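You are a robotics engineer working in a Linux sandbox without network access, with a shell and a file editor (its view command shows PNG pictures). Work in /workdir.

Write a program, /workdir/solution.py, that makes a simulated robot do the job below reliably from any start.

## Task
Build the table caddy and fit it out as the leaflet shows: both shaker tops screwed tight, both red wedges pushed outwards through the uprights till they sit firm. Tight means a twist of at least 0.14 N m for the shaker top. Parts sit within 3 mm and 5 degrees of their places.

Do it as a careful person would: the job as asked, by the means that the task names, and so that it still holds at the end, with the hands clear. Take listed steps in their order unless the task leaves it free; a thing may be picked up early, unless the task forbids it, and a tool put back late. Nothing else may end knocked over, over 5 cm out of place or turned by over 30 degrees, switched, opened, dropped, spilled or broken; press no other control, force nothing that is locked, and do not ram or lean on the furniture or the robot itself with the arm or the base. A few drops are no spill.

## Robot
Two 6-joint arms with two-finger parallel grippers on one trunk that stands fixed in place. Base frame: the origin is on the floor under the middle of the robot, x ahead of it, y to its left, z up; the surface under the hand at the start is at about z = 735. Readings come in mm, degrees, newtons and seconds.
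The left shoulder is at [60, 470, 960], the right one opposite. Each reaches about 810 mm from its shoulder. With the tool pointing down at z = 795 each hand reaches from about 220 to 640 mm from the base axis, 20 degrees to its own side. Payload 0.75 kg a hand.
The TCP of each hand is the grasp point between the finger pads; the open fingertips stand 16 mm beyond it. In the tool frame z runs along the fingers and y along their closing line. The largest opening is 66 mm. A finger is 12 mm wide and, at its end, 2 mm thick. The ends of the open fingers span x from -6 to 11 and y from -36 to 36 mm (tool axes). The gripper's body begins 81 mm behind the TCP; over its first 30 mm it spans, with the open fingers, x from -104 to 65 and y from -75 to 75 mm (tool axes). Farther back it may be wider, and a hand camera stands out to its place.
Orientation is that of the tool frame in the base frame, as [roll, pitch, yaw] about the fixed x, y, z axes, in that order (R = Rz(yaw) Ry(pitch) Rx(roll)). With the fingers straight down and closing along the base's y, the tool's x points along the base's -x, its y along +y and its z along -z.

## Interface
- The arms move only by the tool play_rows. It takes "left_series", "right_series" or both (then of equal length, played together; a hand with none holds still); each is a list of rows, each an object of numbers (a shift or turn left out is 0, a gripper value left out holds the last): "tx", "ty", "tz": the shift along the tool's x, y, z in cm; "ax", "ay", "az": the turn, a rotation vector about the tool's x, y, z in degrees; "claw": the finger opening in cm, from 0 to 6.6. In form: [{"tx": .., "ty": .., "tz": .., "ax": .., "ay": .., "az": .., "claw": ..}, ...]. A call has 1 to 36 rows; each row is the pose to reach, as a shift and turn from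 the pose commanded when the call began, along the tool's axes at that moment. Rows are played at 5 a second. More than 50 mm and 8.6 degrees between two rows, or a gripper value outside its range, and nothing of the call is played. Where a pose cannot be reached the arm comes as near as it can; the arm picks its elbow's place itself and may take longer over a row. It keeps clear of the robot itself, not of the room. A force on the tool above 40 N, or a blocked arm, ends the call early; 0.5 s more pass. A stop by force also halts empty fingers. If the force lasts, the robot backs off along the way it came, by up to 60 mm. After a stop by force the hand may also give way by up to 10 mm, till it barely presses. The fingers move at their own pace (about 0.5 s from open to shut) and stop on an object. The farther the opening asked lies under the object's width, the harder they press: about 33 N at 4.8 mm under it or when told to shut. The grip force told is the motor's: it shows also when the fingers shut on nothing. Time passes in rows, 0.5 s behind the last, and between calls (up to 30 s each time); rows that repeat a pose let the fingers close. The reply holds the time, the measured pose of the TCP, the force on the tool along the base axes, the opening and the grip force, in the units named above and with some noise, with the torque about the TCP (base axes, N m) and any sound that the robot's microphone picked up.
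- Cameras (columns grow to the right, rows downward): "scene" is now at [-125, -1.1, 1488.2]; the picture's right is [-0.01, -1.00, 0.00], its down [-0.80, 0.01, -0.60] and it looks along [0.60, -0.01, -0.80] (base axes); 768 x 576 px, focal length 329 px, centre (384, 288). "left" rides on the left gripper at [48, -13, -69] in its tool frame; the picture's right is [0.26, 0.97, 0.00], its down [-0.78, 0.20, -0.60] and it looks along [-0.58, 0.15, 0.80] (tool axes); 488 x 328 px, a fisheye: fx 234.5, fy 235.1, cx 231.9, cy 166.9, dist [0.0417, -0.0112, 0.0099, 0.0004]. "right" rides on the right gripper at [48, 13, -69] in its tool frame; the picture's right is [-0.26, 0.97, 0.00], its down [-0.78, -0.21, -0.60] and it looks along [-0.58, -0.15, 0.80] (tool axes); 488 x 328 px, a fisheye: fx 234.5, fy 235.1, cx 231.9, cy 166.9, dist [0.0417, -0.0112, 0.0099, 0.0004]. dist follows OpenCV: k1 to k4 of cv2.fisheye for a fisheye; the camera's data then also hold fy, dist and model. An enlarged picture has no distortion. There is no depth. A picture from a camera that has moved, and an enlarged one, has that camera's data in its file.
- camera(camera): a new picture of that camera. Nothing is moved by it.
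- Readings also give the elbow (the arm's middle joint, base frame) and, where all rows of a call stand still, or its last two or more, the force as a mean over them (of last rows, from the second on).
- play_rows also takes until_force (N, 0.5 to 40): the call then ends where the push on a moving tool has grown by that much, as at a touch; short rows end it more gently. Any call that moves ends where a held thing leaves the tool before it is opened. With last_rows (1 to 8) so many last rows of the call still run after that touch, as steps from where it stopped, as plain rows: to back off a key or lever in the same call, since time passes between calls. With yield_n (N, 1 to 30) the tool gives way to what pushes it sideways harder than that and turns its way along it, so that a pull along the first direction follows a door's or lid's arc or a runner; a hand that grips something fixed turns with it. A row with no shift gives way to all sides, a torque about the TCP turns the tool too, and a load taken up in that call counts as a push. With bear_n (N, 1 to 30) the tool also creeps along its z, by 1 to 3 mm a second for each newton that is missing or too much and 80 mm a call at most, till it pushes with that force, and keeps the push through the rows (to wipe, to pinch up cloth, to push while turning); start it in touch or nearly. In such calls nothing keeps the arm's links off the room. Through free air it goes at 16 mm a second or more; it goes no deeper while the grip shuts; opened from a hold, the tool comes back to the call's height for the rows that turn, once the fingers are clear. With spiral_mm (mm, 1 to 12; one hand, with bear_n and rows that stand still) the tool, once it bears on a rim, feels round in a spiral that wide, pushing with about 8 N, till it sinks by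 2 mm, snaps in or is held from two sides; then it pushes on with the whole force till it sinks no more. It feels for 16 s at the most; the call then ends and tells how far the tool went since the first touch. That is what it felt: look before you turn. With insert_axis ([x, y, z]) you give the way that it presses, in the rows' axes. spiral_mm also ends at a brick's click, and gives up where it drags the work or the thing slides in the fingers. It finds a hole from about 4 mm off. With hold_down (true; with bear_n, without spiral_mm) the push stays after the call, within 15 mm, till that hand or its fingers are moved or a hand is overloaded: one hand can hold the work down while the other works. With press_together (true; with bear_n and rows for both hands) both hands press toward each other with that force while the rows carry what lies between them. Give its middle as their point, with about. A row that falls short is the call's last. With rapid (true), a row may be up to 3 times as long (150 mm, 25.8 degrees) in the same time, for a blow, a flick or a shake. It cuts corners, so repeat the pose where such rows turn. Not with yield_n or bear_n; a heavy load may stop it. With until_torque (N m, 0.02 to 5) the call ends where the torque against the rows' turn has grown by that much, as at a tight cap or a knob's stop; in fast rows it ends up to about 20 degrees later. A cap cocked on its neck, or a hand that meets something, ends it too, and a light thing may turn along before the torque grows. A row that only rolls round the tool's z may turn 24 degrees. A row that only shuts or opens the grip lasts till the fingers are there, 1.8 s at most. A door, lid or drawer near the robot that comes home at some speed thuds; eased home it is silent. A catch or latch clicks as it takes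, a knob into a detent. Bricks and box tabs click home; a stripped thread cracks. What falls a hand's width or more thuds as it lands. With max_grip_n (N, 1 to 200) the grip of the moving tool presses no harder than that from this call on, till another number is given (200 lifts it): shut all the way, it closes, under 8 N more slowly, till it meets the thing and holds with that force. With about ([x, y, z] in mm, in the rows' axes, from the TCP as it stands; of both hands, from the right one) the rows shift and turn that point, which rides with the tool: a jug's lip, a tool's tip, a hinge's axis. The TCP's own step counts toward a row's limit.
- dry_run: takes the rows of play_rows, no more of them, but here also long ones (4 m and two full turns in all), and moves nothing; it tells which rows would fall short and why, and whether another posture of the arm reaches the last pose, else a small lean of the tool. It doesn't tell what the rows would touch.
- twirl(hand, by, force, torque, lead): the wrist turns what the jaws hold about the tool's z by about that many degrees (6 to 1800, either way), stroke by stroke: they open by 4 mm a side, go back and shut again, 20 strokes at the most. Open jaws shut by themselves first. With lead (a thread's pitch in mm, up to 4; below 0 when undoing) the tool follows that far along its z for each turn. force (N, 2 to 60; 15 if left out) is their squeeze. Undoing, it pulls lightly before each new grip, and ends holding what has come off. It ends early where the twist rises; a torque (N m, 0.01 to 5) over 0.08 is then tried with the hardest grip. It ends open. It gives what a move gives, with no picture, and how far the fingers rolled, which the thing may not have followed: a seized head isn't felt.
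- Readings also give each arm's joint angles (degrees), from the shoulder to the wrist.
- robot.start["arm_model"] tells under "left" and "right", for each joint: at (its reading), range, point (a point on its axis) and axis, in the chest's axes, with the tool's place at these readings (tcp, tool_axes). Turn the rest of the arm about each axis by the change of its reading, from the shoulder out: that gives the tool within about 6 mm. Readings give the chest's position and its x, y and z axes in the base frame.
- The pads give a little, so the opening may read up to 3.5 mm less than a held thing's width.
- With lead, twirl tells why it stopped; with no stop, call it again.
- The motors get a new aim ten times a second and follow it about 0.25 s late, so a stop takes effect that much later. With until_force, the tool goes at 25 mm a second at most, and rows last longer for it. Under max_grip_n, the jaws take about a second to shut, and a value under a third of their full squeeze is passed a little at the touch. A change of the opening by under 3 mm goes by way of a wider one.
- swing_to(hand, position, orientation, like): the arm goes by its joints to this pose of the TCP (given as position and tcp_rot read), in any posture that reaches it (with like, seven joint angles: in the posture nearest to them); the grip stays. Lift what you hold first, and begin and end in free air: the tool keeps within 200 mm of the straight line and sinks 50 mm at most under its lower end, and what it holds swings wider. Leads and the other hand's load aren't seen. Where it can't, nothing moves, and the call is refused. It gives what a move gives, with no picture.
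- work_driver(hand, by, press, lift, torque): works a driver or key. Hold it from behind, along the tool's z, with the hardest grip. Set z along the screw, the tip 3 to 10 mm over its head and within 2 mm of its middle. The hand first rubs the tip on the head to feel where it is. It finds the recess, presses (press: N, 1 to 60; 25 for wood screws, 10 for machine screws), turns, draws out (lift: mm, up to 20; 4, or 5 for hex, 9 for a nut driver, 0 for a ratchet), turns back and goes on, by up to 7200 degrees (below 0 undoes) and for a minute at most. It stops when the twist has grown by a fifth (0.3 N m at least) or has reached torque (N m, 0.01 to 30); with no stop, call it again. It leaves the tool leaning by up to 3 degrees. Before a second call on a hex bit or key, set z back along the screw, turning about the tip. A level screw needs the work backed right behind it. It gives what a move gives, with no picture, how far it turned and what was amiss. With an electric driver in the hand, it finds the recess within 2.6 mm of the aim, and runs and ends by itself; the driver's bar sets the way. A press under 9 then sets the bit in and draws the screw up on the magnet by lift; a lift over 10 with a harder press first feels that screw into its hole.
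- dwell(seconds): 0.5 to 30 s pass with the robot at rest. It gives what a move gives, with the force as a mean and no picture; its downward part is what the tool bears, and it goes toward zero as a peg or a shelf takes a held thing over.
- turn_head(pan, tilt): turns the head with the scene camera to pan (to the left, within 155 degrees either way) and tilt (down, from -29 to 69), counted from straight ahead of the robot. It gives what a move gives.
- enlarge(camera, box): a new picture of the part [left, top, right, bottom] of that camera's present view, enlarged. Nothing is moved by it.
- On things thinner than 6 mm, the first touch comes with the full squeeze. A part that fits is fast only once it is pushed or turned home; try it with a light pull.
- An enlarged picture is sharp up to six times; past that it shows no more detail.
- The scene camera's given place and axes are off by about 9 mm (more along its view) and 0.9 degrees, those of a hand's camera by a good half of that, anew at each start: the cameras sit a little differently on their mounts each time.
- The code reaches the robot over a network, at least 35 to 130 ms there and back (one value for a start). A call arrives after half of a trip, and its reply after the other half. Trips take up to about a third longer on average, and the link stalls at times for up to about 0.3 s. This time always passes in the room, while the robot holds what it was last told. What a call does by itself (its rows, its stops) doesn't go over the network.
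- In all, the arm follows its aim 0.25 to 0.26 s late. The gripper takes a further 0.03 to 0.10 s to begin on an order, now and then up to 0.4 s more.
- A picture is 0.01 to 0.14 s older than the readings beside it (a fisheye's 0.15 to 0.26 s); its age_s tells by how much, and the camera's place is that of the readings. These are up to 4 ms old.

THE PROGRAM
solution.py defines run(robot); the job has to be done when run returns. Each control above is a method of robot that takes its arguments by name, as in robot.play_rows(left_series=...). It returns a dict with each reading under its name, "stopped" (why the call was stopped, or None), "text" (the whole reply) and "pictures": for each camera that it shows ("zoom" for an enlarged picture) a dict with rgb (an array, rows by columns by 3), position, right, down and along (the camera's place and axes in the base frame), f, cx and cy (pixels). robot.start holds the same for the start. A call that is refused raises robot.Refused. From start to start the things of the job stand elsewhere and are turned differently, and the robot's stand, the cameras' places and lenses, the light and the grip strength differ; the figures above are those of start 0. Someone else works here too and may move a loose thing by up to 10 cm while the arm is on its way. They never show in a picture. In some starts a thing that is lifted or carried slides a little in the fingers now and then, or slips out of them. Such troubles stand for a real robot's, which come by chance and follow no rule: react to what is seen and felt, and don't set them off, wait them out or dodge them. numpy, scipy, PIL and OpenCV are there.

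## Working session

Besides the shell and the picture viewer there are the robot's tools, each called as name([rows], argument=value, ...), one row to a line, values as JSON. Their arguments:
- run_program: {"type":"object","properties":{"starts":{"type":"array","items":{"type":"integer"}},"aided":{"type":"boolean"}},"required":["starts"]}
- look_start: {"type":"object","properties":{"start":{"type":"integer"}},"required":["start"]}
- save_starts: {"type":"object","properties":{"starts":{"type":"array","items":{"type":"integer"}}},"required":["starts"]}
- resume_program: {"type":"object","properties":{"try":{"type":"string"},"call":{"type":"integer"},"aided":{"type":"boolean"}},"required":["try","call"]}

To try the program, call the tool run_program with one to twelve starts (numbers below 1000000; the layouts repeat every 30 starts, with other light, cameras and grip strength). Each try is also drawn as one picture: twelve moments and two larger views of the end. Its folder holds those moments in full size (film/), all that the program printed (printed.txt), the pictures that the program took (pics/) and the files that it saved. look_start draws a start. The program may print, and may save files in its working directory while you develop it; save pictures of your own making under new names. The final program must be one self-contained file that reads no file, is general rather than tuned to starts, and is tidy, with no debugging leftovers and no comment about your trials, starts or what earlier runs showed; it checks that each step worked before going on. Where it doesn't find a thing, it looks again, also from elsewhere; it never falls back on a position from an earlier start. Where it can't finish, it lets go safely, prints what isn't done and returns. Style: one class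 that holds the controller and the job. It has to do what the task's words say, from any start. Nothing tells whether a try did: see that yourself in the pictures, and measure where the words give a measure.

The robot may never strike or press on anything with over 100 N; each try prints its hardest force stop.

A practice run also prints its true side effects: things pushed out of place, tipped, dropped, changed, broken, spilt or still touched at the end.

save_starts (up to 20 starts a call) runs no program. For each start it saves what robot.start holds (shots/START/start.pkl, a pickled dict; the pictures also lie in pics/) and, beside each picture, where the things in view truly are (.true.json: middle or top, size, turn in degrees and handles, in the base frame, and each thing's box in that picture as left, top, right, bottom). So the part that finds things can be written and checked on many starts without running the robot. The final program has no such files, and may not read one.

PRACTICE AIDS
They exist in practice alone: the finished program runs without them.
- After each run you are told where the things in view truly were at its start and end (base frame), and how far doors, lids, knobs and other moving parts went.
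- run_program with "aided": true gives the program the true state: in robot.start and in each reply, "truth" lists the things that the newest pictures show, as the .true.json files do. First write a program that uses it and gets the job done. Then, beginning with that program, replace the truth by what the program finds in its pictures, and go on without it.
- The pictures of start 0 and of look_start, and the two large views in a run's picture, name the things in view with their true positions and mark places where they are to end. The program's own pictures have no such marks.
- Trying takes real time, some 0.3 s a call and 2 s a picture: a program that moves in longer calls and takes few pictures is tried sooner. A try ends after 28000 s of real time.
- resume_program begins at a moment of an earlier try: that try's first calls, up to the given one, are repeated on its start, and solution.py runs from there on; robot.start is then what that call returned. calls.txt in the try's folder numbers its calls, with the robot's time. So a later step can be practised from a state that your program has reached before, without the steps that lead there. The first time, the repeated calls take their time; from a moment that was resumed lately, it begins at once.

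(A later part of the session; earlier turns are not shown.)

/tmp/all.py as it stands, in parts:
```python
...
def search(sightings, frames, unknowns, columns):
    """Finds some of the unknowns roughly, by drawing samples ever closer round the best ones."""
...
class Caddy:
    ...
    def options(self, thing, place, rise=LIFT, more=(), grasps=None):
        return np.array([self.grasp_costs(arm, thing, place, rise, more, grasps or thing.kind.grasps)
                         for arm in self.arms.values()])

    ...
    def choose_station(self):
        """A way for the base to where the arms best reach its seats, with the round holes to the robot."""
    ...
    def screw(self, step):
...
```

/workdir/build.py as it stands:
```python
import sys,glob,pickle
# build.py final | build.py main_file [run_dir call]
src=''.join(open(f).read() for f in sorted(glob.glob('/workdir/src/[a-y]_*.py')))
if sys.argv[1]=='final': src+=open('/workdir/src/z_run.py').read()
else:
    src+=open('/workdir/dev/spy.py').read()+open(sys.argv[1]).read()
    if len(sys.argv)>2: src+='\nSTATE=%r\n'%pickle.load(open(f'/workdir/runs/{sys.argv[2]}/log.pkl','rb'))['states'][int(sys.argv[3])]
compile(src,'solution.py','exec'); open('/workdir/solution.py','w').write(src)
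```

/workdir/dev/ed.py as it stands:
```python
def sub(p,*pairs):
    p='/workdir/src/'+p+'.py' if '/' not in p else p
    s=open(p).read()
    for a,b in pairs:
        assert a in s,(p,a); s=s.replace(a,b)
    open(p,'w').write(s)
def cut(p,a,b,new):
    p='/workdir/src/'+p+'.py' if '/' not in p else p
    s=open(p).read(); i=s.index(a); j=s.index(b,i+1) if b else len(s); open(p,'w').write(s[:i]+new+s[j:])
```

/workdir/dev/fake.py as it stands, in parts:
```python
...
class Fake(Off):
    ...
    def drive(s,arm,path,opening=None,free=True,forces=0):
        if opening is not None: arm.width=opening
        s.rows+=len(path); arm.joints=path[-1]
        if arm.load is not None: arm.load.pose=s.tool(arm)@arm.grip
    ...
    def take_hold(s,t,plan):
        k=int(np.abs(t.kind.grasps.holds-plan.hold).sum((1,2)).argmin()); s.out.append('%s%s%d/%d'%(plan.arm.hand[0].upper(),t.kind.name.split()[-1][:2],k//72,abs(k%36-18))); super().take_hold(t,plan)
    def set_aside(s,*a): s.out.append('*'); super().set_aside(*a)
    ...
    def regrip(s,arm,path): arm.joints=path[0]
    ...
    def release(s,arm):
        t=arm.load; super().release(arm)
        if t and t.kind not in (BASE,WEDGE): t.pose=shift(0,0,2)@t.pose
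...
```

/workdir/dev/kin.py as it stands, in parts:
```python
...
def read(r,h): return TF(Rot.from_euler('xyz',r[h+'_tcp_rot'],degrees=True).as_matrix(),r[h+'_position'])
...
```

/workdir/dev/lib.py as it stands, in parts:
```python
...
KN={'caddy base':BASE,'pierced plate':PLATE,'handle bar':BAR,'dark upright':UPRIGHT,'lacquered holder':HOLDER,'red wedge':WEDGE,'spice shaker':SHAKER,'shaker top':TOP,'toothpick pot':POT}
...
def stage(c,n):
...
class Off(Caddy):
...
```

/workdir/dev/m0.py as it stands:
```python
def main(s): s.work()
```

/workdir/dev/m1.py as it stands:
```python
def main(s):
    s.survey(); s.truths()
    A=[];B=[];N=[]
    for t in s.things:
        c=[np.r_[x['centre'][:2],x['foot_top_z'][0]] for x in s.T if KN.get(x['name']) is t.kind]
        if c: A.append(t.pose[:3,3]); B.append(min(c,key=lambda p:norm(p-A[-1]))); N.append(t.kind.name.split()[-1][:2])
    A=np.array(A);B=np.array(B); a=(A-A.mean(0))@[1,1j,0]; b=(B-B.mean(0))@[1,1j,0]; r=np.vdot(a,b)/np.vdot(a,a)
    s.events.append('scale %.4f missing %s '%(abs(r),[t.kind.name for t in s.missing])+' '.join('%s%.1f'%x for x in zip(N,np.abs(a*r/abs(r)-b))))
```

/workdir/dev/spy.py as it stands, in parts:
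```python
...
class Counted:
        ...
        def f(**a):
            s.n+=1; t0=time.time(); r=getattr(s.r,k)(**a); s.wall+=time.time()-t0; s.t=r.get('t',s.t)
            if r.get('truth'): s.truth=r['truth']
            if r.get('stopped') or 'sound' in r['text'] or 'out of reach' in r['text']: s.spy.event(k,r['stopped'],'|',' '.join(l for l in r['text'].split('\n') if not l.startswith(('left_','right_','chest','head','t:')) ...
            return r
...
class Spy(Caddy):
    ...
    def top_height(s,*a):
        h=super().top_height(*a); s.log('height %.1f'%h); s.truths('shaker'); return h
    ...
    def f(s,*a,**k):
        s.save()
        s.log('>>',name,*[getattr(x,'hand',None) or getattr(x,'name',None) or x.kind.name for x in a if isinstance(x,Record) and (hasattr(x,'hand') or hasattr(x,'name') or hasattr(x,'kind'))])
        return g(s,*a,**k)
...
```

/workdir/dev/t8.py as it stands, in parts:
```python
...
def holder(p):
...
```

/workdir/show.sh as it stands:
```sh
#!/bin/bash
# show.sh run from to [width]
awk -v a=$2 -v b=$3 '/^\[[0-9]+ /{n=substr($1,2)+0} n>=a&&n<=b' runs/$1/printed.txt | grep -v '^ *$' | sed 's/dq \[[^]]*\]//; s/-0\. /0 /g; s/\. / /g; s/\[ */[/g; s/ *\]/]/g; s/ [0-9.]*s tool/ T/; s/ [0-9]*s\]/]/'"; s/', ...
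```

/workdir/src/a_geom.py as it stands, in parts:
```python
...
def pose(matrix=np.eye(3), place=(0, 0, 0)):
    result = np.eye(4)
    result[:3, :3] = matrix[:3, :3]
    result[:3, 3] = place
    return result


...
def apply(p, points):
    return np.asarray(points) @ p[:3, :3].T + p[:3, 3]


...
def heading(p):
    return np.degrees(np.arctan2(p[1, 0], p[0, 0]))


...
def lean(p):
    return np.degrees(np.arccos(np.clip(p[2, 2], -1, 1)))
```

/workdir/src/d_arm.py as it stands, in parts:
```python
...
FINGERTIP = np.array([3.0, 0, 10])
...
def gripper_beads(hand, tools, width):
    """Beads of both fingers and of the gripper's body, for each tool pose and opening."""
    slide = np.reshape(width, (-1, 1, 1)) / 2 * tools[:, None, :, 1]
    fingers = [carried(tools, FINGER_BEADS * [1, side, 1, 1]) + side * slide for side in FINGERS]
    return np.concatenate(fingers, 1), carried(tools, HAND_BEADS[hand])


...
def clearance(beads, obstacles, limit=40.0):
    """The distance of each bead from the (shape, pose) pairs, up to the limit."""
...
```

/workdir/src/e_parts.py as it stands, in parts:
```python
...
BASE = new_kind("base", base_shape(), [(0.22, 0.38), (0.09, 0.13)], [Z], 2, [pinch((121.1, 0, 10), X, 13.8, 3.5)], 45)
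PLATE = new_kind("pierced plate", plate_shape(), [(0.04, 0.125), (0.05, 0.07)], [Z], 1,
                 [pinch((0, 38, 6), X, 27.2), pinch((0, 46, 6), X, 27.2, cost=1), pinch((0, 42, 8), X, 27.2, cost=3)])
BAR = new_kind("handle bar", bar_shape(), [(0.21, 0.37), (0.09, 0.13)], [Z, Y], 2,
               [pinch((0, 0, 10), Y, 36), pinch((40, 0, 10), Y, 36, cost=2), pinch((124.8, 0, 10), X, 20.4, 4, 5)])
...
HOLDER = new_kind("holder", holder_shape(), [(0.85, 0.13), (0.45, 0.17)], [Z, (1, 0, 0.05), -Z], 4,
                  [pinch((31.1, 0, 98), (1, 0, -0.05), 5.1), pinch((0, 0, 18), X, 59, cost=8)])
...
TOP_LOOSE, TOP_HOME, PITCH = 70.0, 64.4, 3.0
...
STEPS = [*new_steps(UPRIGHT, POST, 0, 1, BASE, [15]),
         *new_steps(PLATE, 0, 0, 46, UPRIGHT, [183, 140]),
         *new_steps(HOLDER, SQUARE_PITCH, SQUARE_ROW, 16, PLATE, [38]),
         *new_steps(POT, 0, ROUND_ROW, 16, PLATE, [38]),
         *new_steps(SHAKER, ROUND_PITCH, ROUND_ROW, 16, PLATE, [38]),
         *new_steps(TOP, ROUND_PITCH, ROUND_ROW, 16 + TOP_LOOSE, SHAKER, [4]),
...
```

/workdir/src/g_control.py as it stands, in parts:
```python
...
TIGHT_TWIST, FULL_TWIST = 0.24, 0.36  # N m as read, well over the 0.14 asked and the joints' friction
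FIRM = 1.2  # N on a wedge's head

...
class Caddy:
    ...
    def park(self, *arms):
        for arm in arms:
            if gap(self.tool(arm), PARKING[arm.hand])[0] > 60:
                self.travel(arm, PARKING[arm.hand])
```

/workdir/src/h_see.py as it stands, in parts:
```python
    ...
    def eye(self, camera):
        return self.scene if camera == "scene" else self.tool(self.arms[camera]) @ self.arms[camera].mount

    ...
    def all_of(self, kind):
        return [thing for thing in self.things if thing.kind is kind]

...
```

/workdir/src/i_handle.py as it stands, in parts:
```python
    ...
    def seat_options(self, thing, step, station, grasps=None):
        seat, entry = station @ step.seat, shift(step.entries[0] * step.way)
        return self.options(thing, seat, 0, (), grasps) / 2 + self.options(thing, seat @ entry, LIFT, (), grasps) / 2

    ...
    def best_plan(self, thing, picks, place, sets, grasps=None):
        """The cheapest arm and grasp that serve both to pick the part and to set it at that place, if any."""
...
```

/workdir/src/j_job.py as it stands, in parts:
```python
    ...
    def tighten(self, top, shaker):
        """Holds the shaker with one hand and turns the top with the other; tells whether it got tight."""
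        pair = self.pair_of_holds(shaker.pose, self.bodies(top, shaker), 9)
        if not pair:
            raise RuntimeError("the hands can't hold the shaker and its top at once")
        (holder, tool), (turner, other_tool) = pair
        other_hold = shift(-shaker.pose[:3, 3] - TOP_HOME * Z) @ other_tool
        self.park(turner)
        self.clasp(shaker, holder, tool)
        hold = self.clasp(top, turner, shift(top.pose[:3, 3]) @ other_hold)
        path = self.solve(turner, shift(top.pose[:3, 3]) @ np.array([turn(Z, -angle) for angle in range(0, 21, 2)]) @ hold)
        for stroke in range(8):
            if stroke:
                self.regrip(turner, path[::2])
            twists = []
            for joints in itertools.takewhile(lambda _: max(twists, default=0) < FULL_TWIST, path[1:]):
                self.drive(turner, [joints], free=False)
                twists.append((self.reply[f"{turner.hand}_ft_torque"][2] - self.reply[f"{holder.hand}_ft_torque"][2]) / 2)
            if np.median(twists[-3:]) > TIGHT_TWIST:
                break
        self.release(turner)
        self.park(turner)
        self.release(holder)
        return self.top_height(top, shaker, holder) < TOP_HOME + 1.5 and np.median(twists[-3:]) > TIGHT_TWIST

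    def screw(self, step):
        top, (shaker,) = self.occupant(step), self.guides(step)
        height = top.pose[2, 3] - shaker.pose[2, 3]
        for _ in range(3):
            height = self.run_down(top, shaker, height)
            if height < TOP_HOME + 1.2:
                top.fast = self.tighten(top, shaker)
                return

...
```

```bash
cd /workdir && for r in 1 15 18; do echo "== $r"; n=$(grep -m1 ">> drive_wedge" runs/029_start$r/printed.txt | sed 's/^\[\([0-9]*\).*/\1/'); ./show.sh 029_start$r $n 9999 700 | grep "grip\|drive_wedge\|TRUTH\|SEEN" | sed 's/| \(holder\|shaker\|pot\|top\|plate\)[^|]*//g' | awk '/grip/{printf "%s:%s/%s ",$3,$5,$7;next}{print "\n"$0}' | grep -v '^$'; done; for r in 1 15 18; do grep "oT\|>> tighten\|height" runs/029_start$r/printed.txt | python3 -c "
import sys,re
for l in sys.stdin:
    m=re.search(r' T \[.*?, .*?, (.*?)\] oT (\S+)',l)
    print('%.2f'%((float(m[1])-float(m[2]))/2) if m else l.split(']')[1].strip(),end=' ')
print()"; done
```

```text
== 1
[957] TRUTH base [406 -15 735.] -89 | wedge [-97 1.7] z200.0 y-179 t0
[957] SEEN | wedge [-97.2 1.4 200.2] t1.1
[957] >> drive_wedge left wedge
45:45.1/0.0 43:42.9/0.1 42:42.1/0.8 41:42.1/1.4 0:8.9/24.4 28.0:28.1/0.0 
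[1013] TRUTH base [406 -15 735.] -89 | wedge [92 0.4] z200.0 y0 t0 | wedge [-101 0.8] z200.0 y-180 t0
[1013] SEEN | wedge [92 0.8 200.5] t1.1 | wedge [-101.2 0.4 200.1] t0.0
[1013] >> drive_wedge right wedge
45:45.1/0.1 43:42.9/0.1 42:42.9/0.0 41:41.6/0.6 40:40.5/2.7 
[1047] TRUTH base [406 -15 735.] -89 | bar [1 -0.] z186.0 y0 t0 | upright [-108 0.9] z1.0 y0 t0 | wedge [104 0.2] z200.0 y1 t0 | upright [108 0.1] z1.0 y0 t0 | wedge [-101 0.8] z200.0 y-180 t0 
[1047] SEEN | upright [-108 0.3 1.1] t0.1 | upright [108.2 -0.1 1.2] t0.1 | bar [0.1 0 186.1] t0.2 | wedge [102.3 0.2 200.4] t0.1 | wedge [-101.5 0.2 200.9] t1.1
== 15
[821] TRUTH base [401 14 735.] -77 | wedge [-96.1 1.7] z200.0 y-180 t0
[821] SEEN | wedge [-95.4 0.1 200.2] t0.8
[821] >> drive_wedge left wedge
45:44.9/0.1 43:43.0/0.1 42:42.2/0.9 41:42.0/1.8 0:8.8/26.0 28.0:27.9/0.1 
[870] TRUTH base [401 14 735.] -77 | wedge [-103.4 1.3] z200.0 y179 t0 | wedge [97.7 1] z200.0 y0 t0
[870] SEEN | wedge [99.5 0.4 199.7] t0.2 | wedge [-100.3 -0.4 200.1] t0.2
[870] >> drive_wedge right wedge
45:44.9/0.1 43:43.0/0.3 42:42.0/0.5 41:41.4/1.9 
[907] TRUTH base [401 14 735.] -77 | bar [0.2 1] z186.0 y-180 t0 | upright [-108.7 0.5] z1.0 y0 t0 | wedge [-102.4 1.1] z200.0 y179 t0 | upright [107.9 0.7] z1.0 y-180 t0 | wedge [102.8 0.9] z200.0 y0 t0 
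[907] SEEN | upright [-108 0.2 1.1] t0.3 | upright [108.1 0.3 1] t0.2 | bar [0.8 -0.4 186] t0.5 | wedge [102.9 -0.5 200] t0.4 | wedge [-101.7 -0.3 200.4] t0.7
== 18
[946] TRUTH base [410 -21 735.] -78 | wedge [-98.3 -0.6] z200.0 y-180 t0
[946] SEEN | wedge [-98 -1.1 199.9] t0.7
[946] >> drive_wedge left wedge
45:44.9/0.1 43:42.8/0.0 42:42.5/0.2 41:41.1/1.8 0:8.8/23.8 28.0:27.9/0.0 
[997] TRUTH base [410 -21 735.] -78 | wedge [97.9 -1.4] z200.0 y0 t0 | wedge [-103.4 -0.5] z200.0 y179 t0
[997] SEEN | wedge [98.1 -0.5 200.1] t0.3 | wedge [-101.5 -0.3 200] t0.1
[997] >> drive_wedge right wedge
45:44.9/0.0 43:42.8/0.6 42:42.2/0.7 41:41.8/1.6 
[1034] TRUTH base [410 -21 735.] -78 | bar [-0.2 -1] z186.0 y0 t0 | upright [-108.5 -0.5] z1.0 y0 t0 | wedge [102 -1.2] z200.0 y1 t0 | upright [108 -1.5] z1.0 y0 t0 | wedge [-103.4 -0.5] z200.0 y179 t0 
[1034] SEEN | upright [-107.7 -0.1 1] t0.3 | upright [108.2 -0.1 1] t0.2 | bar [0.2 -1 186] t0.5 | wedge [101.4 -0.4 200] t0.4 | wedge [-102.4 -0.8 200.1] t0.5 
height 65.1 >> tighten shaker top shaker 0.07 0.14 0.10 0.15 0.17 0.20 0.24 0.20 0.24 0.29 0.02 0.12 0.21 0.28 0.31 0.28 0.38 height 63.2 height 65.0 >> tighten shaker top shaker 0.07 0.08 0.15 0.13 0.08 0.19 0.22 0.23 0.24 0.26 height 64.8 
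height 65.0 >> tighten shaker top shaker 0.12 0.15 0.14 0.00 0.16 0.08 0.26 0.29 0.33 0.26 height 63.3 height 64.6 >> tighten shaker top shaker 0.15 0.14 0.12 0.18 0.11 0.21 0.29 0.32 0.30 0.31 height 63.0 
height 64.5 >> tighten shaker top shaker 0.13 0.17 0.17 0.21 0.23 0.32 0.29 0.28 0.25 0.28 height 63.0 height 64.7 >> tighten shaker top shaker 0.12 0.18 0.17 0.32 0.35 0.35 0.32 0.27 0.24 0.21 0.36 height 63.1 
```

View /workdir/runs/029_start15/film.png

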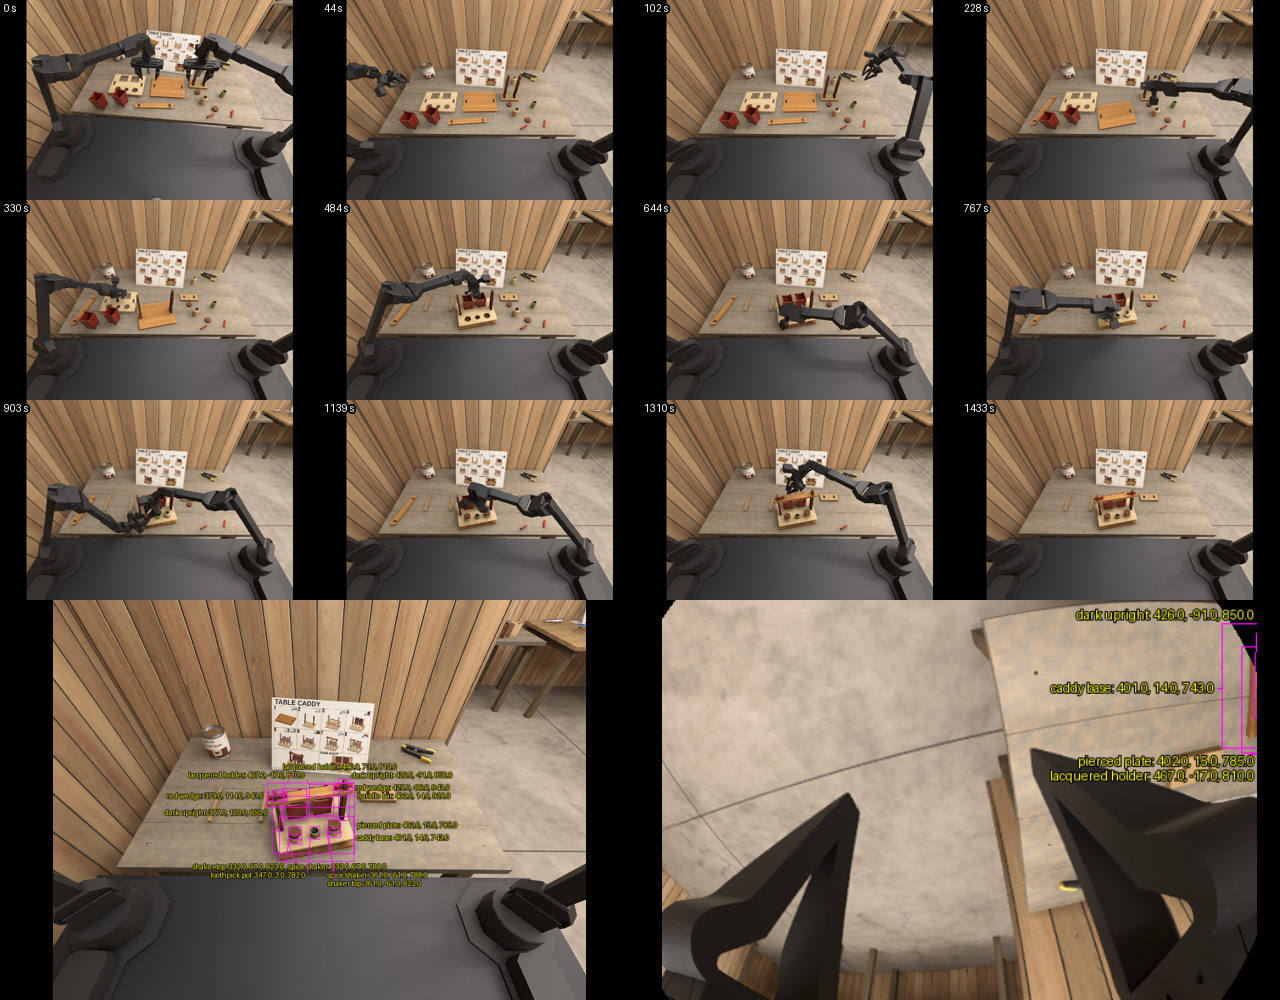

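```bash
cd /workdir && cat > /tmp/e1.py <<'E'
exec(open('dev/ed.py').read())
sub('g_control',("FIRM = 1.2  #","FIRM = 0.5  #"))
cut('j_job',"        for stroke in range(8):\n            if stroke:\n                self.regrip(turner","    def screw(",'''        tight = []
        while len(tight) < 8 and tight[-2:] != [True, True]:
            if tight:
                self.regrip(turner, path[::2])
            twists = []
            for joints in itertools.takewhile(lambda _: max(twists, default=0) < FULL_TWIST, path[1:]):
                self.drive(turner, [joints], free=False)
                twists.append((self.reply[f"{turner.hand}_ft_torque"][2] - self.reply[f"{holder.hand}_ft_torque"][2]) / 2)
            tight.append(twists[-1] >= FULL_TWIST or np.sort(twists)[-3] > TIGHT_TWIST)
        self.release(turner)
        self.park(turner)
        self.release(holder)
        return self.top_height(top, shaker, holder) < TOP_HOME + 1.5 and all(tight[-2:])

''')
sub('j_job',("turns the top with the other; tells whether it got tight.","turns the top with the other till it is tight in two strokes running."))
E
python3 /tmp/e1.py
export OMP_NUM_THREADS=1; (python3 dev/fake.py "range(0,8)" > /tmp/f1.txt 2>&1 & python3 dev/fake.py "range(8,16)" > /tmp/f2.txt 2>&1; wait); cut -c1-170 /tmp/f1.txt /tmp/f2.txt; python3 build.py dev/m0.py
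```

```text
0 (407,-30,-90 1s) *Rba9 Rba6 Rup5 Rup6 Lpl14 Lho3 Lho18 Rpo0 Rsh1 Rsh1 Rto1 Rto0 Rba8 Rwe2 Rwe0 2896 11s
1 (395,30,-80 2s) *Rto2 *Lba9 *Rwe3/2 Lba15 Rup4 Rup8 Lpl16 Lho5 ! ! Lho17 Rpo0 Rsh2 Rsh0 Rto2 Rto0 Lba8 Rwe4 Rwe1 3023 17s
2 (407,9,-79 2s) Rba7 Rup5 Rup6 Lpl15 Lho5 Lho17 Rpo0 Rsh1 Rsh1 Rto1 Rto0 *Lba1/2 Lba8 Rwe3 Rwe1 2930 12s
3 
   FAIL RuntimeError('there is no place to build the caddy') ['place_base', 'choose_station', 'choose_station'] 0 8s
4 (395,-30,-90 1s) *Lho6 *Rba9 Lba17 Rup6 Rup6 Lpl14 Lho3 Lho18 Rpo0 Rsh1 Rsh0 Rto1 Rto1 Rba8 Rwe2 Rwe1/1 3014 12s
5 (407,-30,-90 0s) *Rsh0 *Rba9 Lba5 Rup5 Rup6 Lpl14 Lho3 Lho18 Rpo3 Rsh1 Rsh2 Rto1 Rto0 Rba8 Rwe2 Rwe0 3005 11s
6 (407,10,-80 2s) *Lba9 Rba7 Rup5 Rup6 Lpl3 Lho5 Lho17 Rpo0 Rsh1 Rsh2 Rto1 Rto0 Lba8 Rwe3 Rwe1 2800 12s
7 (419,10,-70 3s) *Lba9 Lba15 Rup6 Rup7 Lpl4 Lho5 Lho17 Rpo0 Rsh1 Rsh0 Rto1 Rto1 Lba11 Rwe4 *Rwe2/3 Rwe2 2996 14s
8 (407,9,-79 2s) *Rto0 *Rba9 Rba9 Rba15 Rup5 Rup6 Lpl3 Lho5 Lho17 Rpo0 Rsh1 Rsh0 Rto1 Rto4 Rba7 Rwe3 Rwe1 2974 14s
9 (395,-30,-90 1s) *Rba9 Lba17 Rup6 Rup6 Lpl14 Lho3 Lho18 Rpo0 Rsh1 Rsh0 Rto1 Rto0 Rba8 Rwe2 Rwe4/2 2821 11s
10 (407,10,-80 2s) *Rba9 Lba7 Rup5 Rup6 Lpl15 Lho5 Lho17 Rpo0 Rsh2 Rsh4 Rto1 Rto0 Rba7 *Rwe1 Rwe3 Rwe2 2815 12s
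11 (407,-30,-90 0s) *Rba9 Rba7 Lba6 Lba5 Rup5 Rup7 Lpl4 Lho3 Lho18 Rpo0 Rsh1 Rsh0 Rto1 Rto0 Rba8 Rwe2 Rwe0 3006 13s
12 (407,9,-79 2s) *Lba9 Lba12 Rup5 Rup6 Lpl15 Lho5 Lho17 Rpo0 Rsh1 Rsh3 Rto1 Rto3 Lba8 Rwe3 Rwe1 2868 11s
13 (395,-30,-90 1s) *Lba9 Rba6 Rup6 Rup6 Lpl14 Lho3 Lho18 Rpo1 Rsh1 Rsh0 Rto1 Rto0 Lba7 Rwe2 Rwe0 2946 12s
14 (407,9,-80 2s) *Rsh0 *Lba9 *Rwe0 *Rwe0 Lba15 Rup5 Rup6 Lpl15 Lho5 Lho17 Rpo0 Rsh1 Rsh1 Rto1 Rto0 Lba8 Rwe3 Rwe1 3176 14s
15 (407,10,-80 2s) *Lba9 Lba15 Rup5 Rup6 Lpl15 Lho5 Lho17 Rpo0 Rsh1 Rsh4 Rto1 Rto0 Lba8 Rwe3 Rwe1 2823 12s
```

```bash
cd /workdir && export OMP_NUM_THREADS=1 && cat > /tmp/e1.py <<'E'
exec(open('dev/ed.py').read())
sub('/workdir/dev/fake.py',("k=int(np.abs(t.kind.grasps.holds-plan.hold).sum((1,2)).argmin()); s.out.append('%s%s%d/%d'%(plan.arm.hand[0].upper(),t.kind.name.split()[-1][:2],k//72,abs(k%36-18)))","s.out.append('%s%s%d'%(plan.arm.hand[0].upper(),t.kind.name.split()[-1][:2],round((180-lean(plan.hold))/10)))"))
E
python3 /tmp/e1.py; cat > dev/t32.py <<'E'
exec(open('dev/lib.py').read())
for k in KN.values():
    g=k.grasps; f=clearance(gripper_beads('left',g.aims,g.openings)[0],[(k.shape,np.eye(4))]).min(1)
    pts=np.round(g.holds[:,:3]@[*FINGERTIP,1]); key=[(*p,w) for p,w in zip(pts.tolist(),g.widths.tolist())]
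    tilt=np.round(np.degrees(np.arctan2(-g.holds[:,2,0],-g.holds[:,2,2]))/10).astype(int)
    for kk in dict.fromkeys(key):
        m=np.array([x==kk for x in key]); print(k.name,kk,'ok',sorted(set(tilt[m&(f>0)].tolist()))[::max(1,len(set(tilt[m&(f>0)].tolist()))-1)],'fingers hit',sorted(set(tilt[m&(f<=0)].tolist())))
c=stage(Off(),3); p,=c.all_of(PLATE); o=c.options(p,p.pose); g=PLATE.grasps
for s,w,t in zip(*np.nonzero(np.isfinite(o))): print(s,g.holds[w][:3,2],apply(g.holds[w],FINGERTIP),o[s,w,t])
print(p.pose[:3,3],[ (t.kind.name,t.pose[:2,3]) for t in c.things if t.pose[1,3]>-50])
E
python3 dev/t32.py
```

```text
base (121.0, 0.0, 10.0, 13.8) ok [-17, 18] fingers hit [-15, -14, -6, -5, -4, -3, 4, 12, 13, 14, 15, 16]
pierced plate (0.0, 38.0, 6.0, 27.2) ok [-17, 18] fingers hit [-15, -14, -12, -11, -10, -9, -8, -7, -6, -4, 4, 7, 8, 9, 10, 11, 12, 14, 15, 16]
pierced plate (0.0, 46.0, 6.0, 27.2) ok [-17, 18] fingers hit [-12, -11, -10, -9, -8, -7, -6, 7, 8, 9, 10, 11, 12, 14]
pierced plate (0.0, 42.0, 8.0, 27.2) ok [-17, 18] fingers hit [-14, -12, -11, -10, -9, -8, -7, 7, 8, 9, 10, 11, 12, 14, 15]
handle bar (0.0, 0.0, 10.0, 36.0) ok [-17, 18] fingers hit []
handle bar (40.0, 0.0, 10.0, 36.0) ok [-17, 18] fingers hit []
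handle bar (125.0, 0.0, 10.0, 20.4) ok [] fingers hit [-17, -16, -15, -14, -13, -12, -11, -10, -9, -8, -7, -6, -5, -4, -3, -2, -1, 0, 1, 2, 3, 4, 5, 6, 7, 8, 9, 10, 11, 12, 13, 14, 15, 16, 17, 18]
upright (0.0, 0.0, 180.0, 11.6) ok [-12, 13] fingers hit []
upright (0.0, -0.0, 150.0, 11.6) ok [-12, 12] fingers hit []
upright (0.0, 0.0, 170.0, 34.0) ok [-13, 13] fingers hit []
upright (0.0, 0.0, 130.0, 34.0) ok [-14, 13] fingers hit []
upright (0.0, 0.0, 210.0, 24.0) ok [-13, 13] fingers hit []
holder (31.0, -0.0, 98.0, 5.1) ok [-3, 4] fingers hit [-14, -13, -12, -11, -10, -9, -8, -7, -6, -5, -4, 5, 6, 7, 8, 9, 10, 11, 12]
holder (0.0, 0.0, 18.0, 59.0) ok [-17, 18] fingers hit []
wedge (-18.0, 0.0, 10.0, 10) ok [-17, 18] fingers hit []
wedge (-18.0, 0.0, 12.0, 10) ok [-17, 18] fingers hit []
wedge (10.0, 0.0, 10.0, 10) ok [-17, 18] fingers hit []
wedge (10.0, 0.0, 9.0, 10) ok [-14, 16] fingers hit []
wedge (0.0, 0.0, 10.0, 56) ok [-17, 18] fingers hit []
wedge (0.0, 0.0, 9.0, 56) ok [-14, 16] fingers hit []
wedge (-16.0, 0.0, 10.0, 10) ok [-17, 18] fingers hit [-12, -11, -10, -9, -8, -7, 7, 8, 9, 10, 11, 12, 13]
shaker (0.0, 0.0, 52.0, 42) ok [-17, 18] fingers hit []
shaker (0.0, 0.0, 20.0, 42) ok [-17, 18] fingers hit []
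shaker top (0.0, 0.0, 12.0, 42) ok [-17, 18] fingers hit []
shaker top (0.0, 0.0, 5.0, 42) ok [-17, 18] fingers hit []
toothpick pot (0.0, 0.0, 51.0, 32) ok [-17, 18] fingers hit []
toothpick pot (0.0, 0.0, 16.0, 32) ok [-17, 18] fingers hit []
0 [ 0.  0. -1.] [ 0. 38.  6.] 1.600053423090309e-11
0 [ 0.    0.17 -0.98] [ 0. 38.  6.] 0.12184696793052122
0 [ 0.    0.34 -0.94] [ 0. 38.  6.] 0.4873878716740791
0 [ 0.    0.5  -0.87] [ 0. 38.  6.] 1.3751971837999122
0 [ 0.    0.64 -0.77] [ 0. 38.  6.] 3.2490569200240715
0 [-0.    0.64 -0.77] [ 0. 38.  6.] 5.350873391574611
0 [-0.    0.5  -0.87] [ 0. 38.  6.] 2.110621561433522
0 [-0.    0.34 -0.94] [-0. 38.  6.] 0.4873878716740791
0 [-0.    0.17 -0.98] [ 0. 38.  6.] 0.12184696793052122
0 [ 0.  0. -1.] [ 0. 38.  6.] 0.17913725456445798
0 [ 0.  0. -1.] [ 0. 46.  6.] 1.2559652316058223
0 [ 0.    0.17 -0.98] [ 0. 46.  6.] 1.1218469679305212
0 [ 0.    0.34 -0.94] [ 0. 46.  6.] 1.4873878716740792
0 [ 0.    0.5  -0.87] [ 0. 46.  6.] 2.0966227112466607
0 [ 0.    0.64 -0.77] [ 0. 46.  6.] 3.9534225885109775
0 [-0.    0.64 -0.77] [ 0. 46.  6.] 6.350873391574612
0 [-0.    0.5  -0.87] [ 0. 46.  6.] 3.110621561433522
0 [-0.    0.34 -0.94] [-0. 46.  6.] 1.4873878716740792
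0 [-0.    0.17 -0.98] [ 0. 46.  6.] 1.1218469679305212
0 [ 0.  0. -1.] [ 0. 46.  6.] 1.4974368722685734
0 [ 0.  0. -1.] [ 0. 42.  8.] 3.0711946369013003
0 [ 0.    0.17 -0.98] [ 0. 42.  8.] 3.121846967930521
0 [ 0.    0.34 -0.94] [ 0. 42.  8.] 3.487387871674079
0 [ 0.    0.5  -0.87] [ 0. 42.  8.] 4.096622711246661
0 [ 0.    0.64 -0.77] [ 0. 42.  8.] 6.105219694181105
0 [-0.    0.64 -0.77] [ 0. 42.  8.] 8.01754005824128
0 [-0.    0.5  -0.87] [ 0. 42.  8.] 4.777288228100188
0 [-0.    0.34 -0.94] [-0. 42.  8.] 3.487387871674079
0 [-0.    0.17 -0.98] [ 0. 42.  8.] 3.121846967930521
0 [ 0.  0. -1.] [ 0. 42.  8.] 3.3021698119477634
[515. 200. 751.] [('holder', array([323., 126.])), ('holder', array([325., 271.])), ('pierced plate', array([515., 200.]))]
```

```bash
cd /workdir && export OMP_NUM_THREADS=1 && grep -n "obstacles = \|obstacles,\? =" dev/src_v1/g_control.py src/i_handle.py | cut -c1-200; cat > dev/t32.py <<'E'
exec(open('dev/lib.py').read())
for k in (BASE,PLATE,BAR,HOLDER):
    g=k.grasps; f=clearance(gripper_beads('left',g.aims,g.openings)[0],[(k.shape,np.eye(4))]).min(1)
    f2=clearance(gripper_beads('left',g.aims,g.widths)[0],[(k.shape,np.eye(4))]).min(1)
    pts=np.round(g.holds[:,:3]@[*FINGERTIP,1]); key=[(*p,w) for p,w in zip(pts.tolist(),g.widths.tolist())]
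    tilt=np.round(np.degrees(np.arctan2(-g.holds[:,2,0],-g.holds[:,2,2]))/10).astype(int)
    kk=key[0]; m=np.array([x==kk for x in key])&(abs(tilt)<8); print(k.name,' '.join('%d:%.1f/%.1f'%x for x in zip(tilt[m],f[m],f2[m])))
class C(Off):
    def workable(s,st):
        p,=s.all_of(PLATE); r=super().workable(st)
        print('station',st[:2,3],round(heading(st)),r,bool(s.best_plan(p,s.options(p,p.pose),st,s.seat_options(p,STEPS[2],st)))); return r
c=stage(C(),3)
try: c.choose_station()
except RuntimeError as e: print(e)
E
python3 dev/t32.py > /tmp/o.txt; head -4 /tmp/o.txt; grep -c station /tmp/o.txt; grep station /tmp/o.txt | tr -d '\n' | sed 's/station//g; s/False/F/g; s/True/T/g; s/\.//g' | tr -s ' ' | cut -c1-2500
```

```text
src/i_handle.py:17:        obstacles = [*self.bodies(thing), *more, (BENCH.shape, self.table.pose)]
base 4:-1.1/-1.1 3:0.4/-0.3 2:1.0/-0.3 1:1.9/-0.3 0:2.8/-0.3 -1:1.7/-0.3 -2:0.7/-0.3 -3:-0.4/-0.4 -4:-2.9/-2.9 -5:-6.2/-6.2 -6:-9.7/-9.7 4:-1.1/-1.1 3:0.4/-0.3 2:1.0/-0.3 1:1.9/-0.3 0:2.8/-0.3 -1:1.7/-0.3 -2:0.7/-0.3 -3:-0.4/-0.4 -4:-2.9/-2.9 -5:-6.2/-6.2 -6:-9.7/-9.7
pierced plate 7:-7.9/-7.9 6:1.1/-0.3 5:6.3/-0.3 4:6.3/-0.3 3:6.6/-0.3 2:6.9/-0.3 1:6.6/-0.3 0:5.3/-0.3 -1:4.2/-0.3 -2:2.7/-0.3 -3:0.4/-0.3 -4:-1.9/-1.9 4:-0.5/-0.5 3:1.7/-0.3 2:3.8/-0.3 1:4.6/-0.3 0:5.7/-0.3 -1:6.2/-0.3 -2:5.8/-0.3 -3:5.5/-0.3 -4:5.4/-0.3 -5:5.5/-0.3 -6:-1.3/-1.3 -7:-10.6/-10.6
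handle bar 4:8.7/-0.3 3:8.7/-0.3 2:8.7/-0.3 1:8.7/-0.3 0:8.7/-0.3 -1:8.7/-0.3 -2:8.7/-0.3 -3:8.7/-0.3 -4:8.7/-0.3 4:8.7/-0.3 3:8.7/-0.3 2:8.7/-0.3 1:8.7/-0.3 0:8.7/-0.3 -1:8.7/-0.3 -2:8.7/-0.3 -3:8.7/-0.3 -4:8.7/-0.3
holder 7:-6.3/-6.8 6:-6.2/-6.2 5:-3.3/-3.7 4:0.2/-0.9 3:4.7/-0.8 2:8.2/-0.8 1:8.2/-0.8 0:8.2/-0.7 -1:8.2/-0.8 -2:5.4/-0.8 -3:0.4/-0.8 -4:-3.7/-3.7 -5:-5.6/-5.6 -6:-6.8/-6.8 -7:-7.1/-7.1 7:-6.3/-6.8 6:-6.2/-6.2 5:-3.3/-3.7 4:0.2/-0.9 3:4.7/-0.8 2:8.2/-0.8 1:8.2/-0.8 0:8.2/-0.7 -1:8.2/-0.8 -2:5.4/-0.8 -3:0.4/-0.8 -4:-3.7/-3.7 -5:-5.6/-5.6 -6:-6.8/-6.8 -7:-7.1/-7.1
303
 [395 -70] -90 F F [ 395 -100] -70 F F [395 -90] -80 F F [407 -70] -90 F F [ 407 -100] -70 F F [395 -80] -90 F F [407 -90] -80 F F [ 419 -100] -70 F F [ 419 -110] -70 F F [395 -70] -100 F F [ 419 -120] -70 F F [ 407 -110] -70 F F [ 431 -100] -70 F F [ 431 -110] -70 F F [ 419 -130] -70 F F [ 407 -120] -70 F F [ 431 -120] -70 F F [ 395 -110] -70 F F [407 -80] -90 F F [ 431 -130] -70 F F [ 407 -130] -70 F F [ 395 -100] -80 F F [ 419 -140] -70 F F [419 -70] -90 F F [ 431 -140] -70 F F [ 407 -140] -70 F F [ 419 -110] -80 F F [ 419 -100] -80 F F [ 407 -100] -80 F F [ 407 -110] -80 F F [ 419 -120] -80 F F [419 -90] -80 F F [ 419 -150] -70 F F [395 -90] -90 F F [ 395 -120] -70 F F [ 407 -120] -80 F F [ 443 -120] -70 F F [ 419 -130] -80 F F [ 431 -150] -70 F F [ 407 -150] -70 F F [ 407 -130] -80 F F [ 443 -130] -70 F F [ 395 -130] -70 F F [407 -70] -100 F F [ 431 -110] -80 F F [ 431 -100] -80 F F [ 431 -120] -80 F F [ 419 -160] -70 F F [ 419 -140] -80 F F [ 395 -110] -80 F F [395 -80] -100 F F [ 443 -140] -70 F F [ 431 -130] -80 F F [ 407 -140] -80 F F [ 395 -140] -70 F F [ 395 -120] -80 F F [ 431 -160] -70 F F [ 407 -160] -70 F F [ 443 -110] -70 F F [ 419 -150] -80 F F [ 431 -140] -80 F F [ 395 -130] -80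 F F [ 419 -170] -70 F F [ 443 -150] -70 F F [ 395 -150] -70 F F [ 407 -150] -80 F F [ 407 -100] -90 F F [ 407 -110] -90 F F [ 419 -200] -100 F F [ 419 -200] -90 F F [ 419 -190] -90 F F [ 419 -190] -100 F F [ 431 -200] -100 F F [ 419 -200] -110 F F [ 419 -110] -90 F F [ 419 -190] -110 F F [407 -90] -90 F F [ 407 -120] -90 F F [ 407 -170] -70 F F [ 419 -100] -90 F F [ 431 -200] -110 F F [395 -70] -110 F T [ 431 -150] -80 F F [ 419 -120] -90 F F [419 -90] -90 F F [ 395 -140] -80 F F [ 419 -180] -90 F F [419 -80] -90 F F [ 407 -130] -90 F F [ 443 -110] -80 F F [ 419 -130] -90 F F [ 443 -120] -80 F F [ 395 -160] -70 F F [ 443 -160] -70 F F [431 -90] -80 F F [ 395 -100] -90 F F [ 395 -110] -90 F F [ 407 -160] -80 F F [ 419 -180] -100 F F [ 431 -190] -100 F F [ 443 -130] -80 F F [ 419 -180] -110 F F [ 395 -120] -90 F F [ 407 -140] -90 F F [ 419 -140] -90 F F [ 407 -180] -70 F F [ 431 -190] -110 F F [ 395 -150] -80 F F [ 407 -200] -90 F F [ 407 -200] -100 F F [ 407 -200] -110 F F [ 407 -190] -90 F F [ 407 -190] -100 F F [ 407 -180] -90 F F [ 407 -180] -100 F F [ 407 -190] -110 F F [ 407 -180] -110 F F [ 431 -110] -90 F F [ 443 -140] -80 F F [ 419 -170] -90 F F [ 407 -170] -90 F F [ 431 -100] -90 F F [ 431 -120] -90 F F [ 395 -170] -70 F F [ 395 -130] -90 F F [ 455 -130] -
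```

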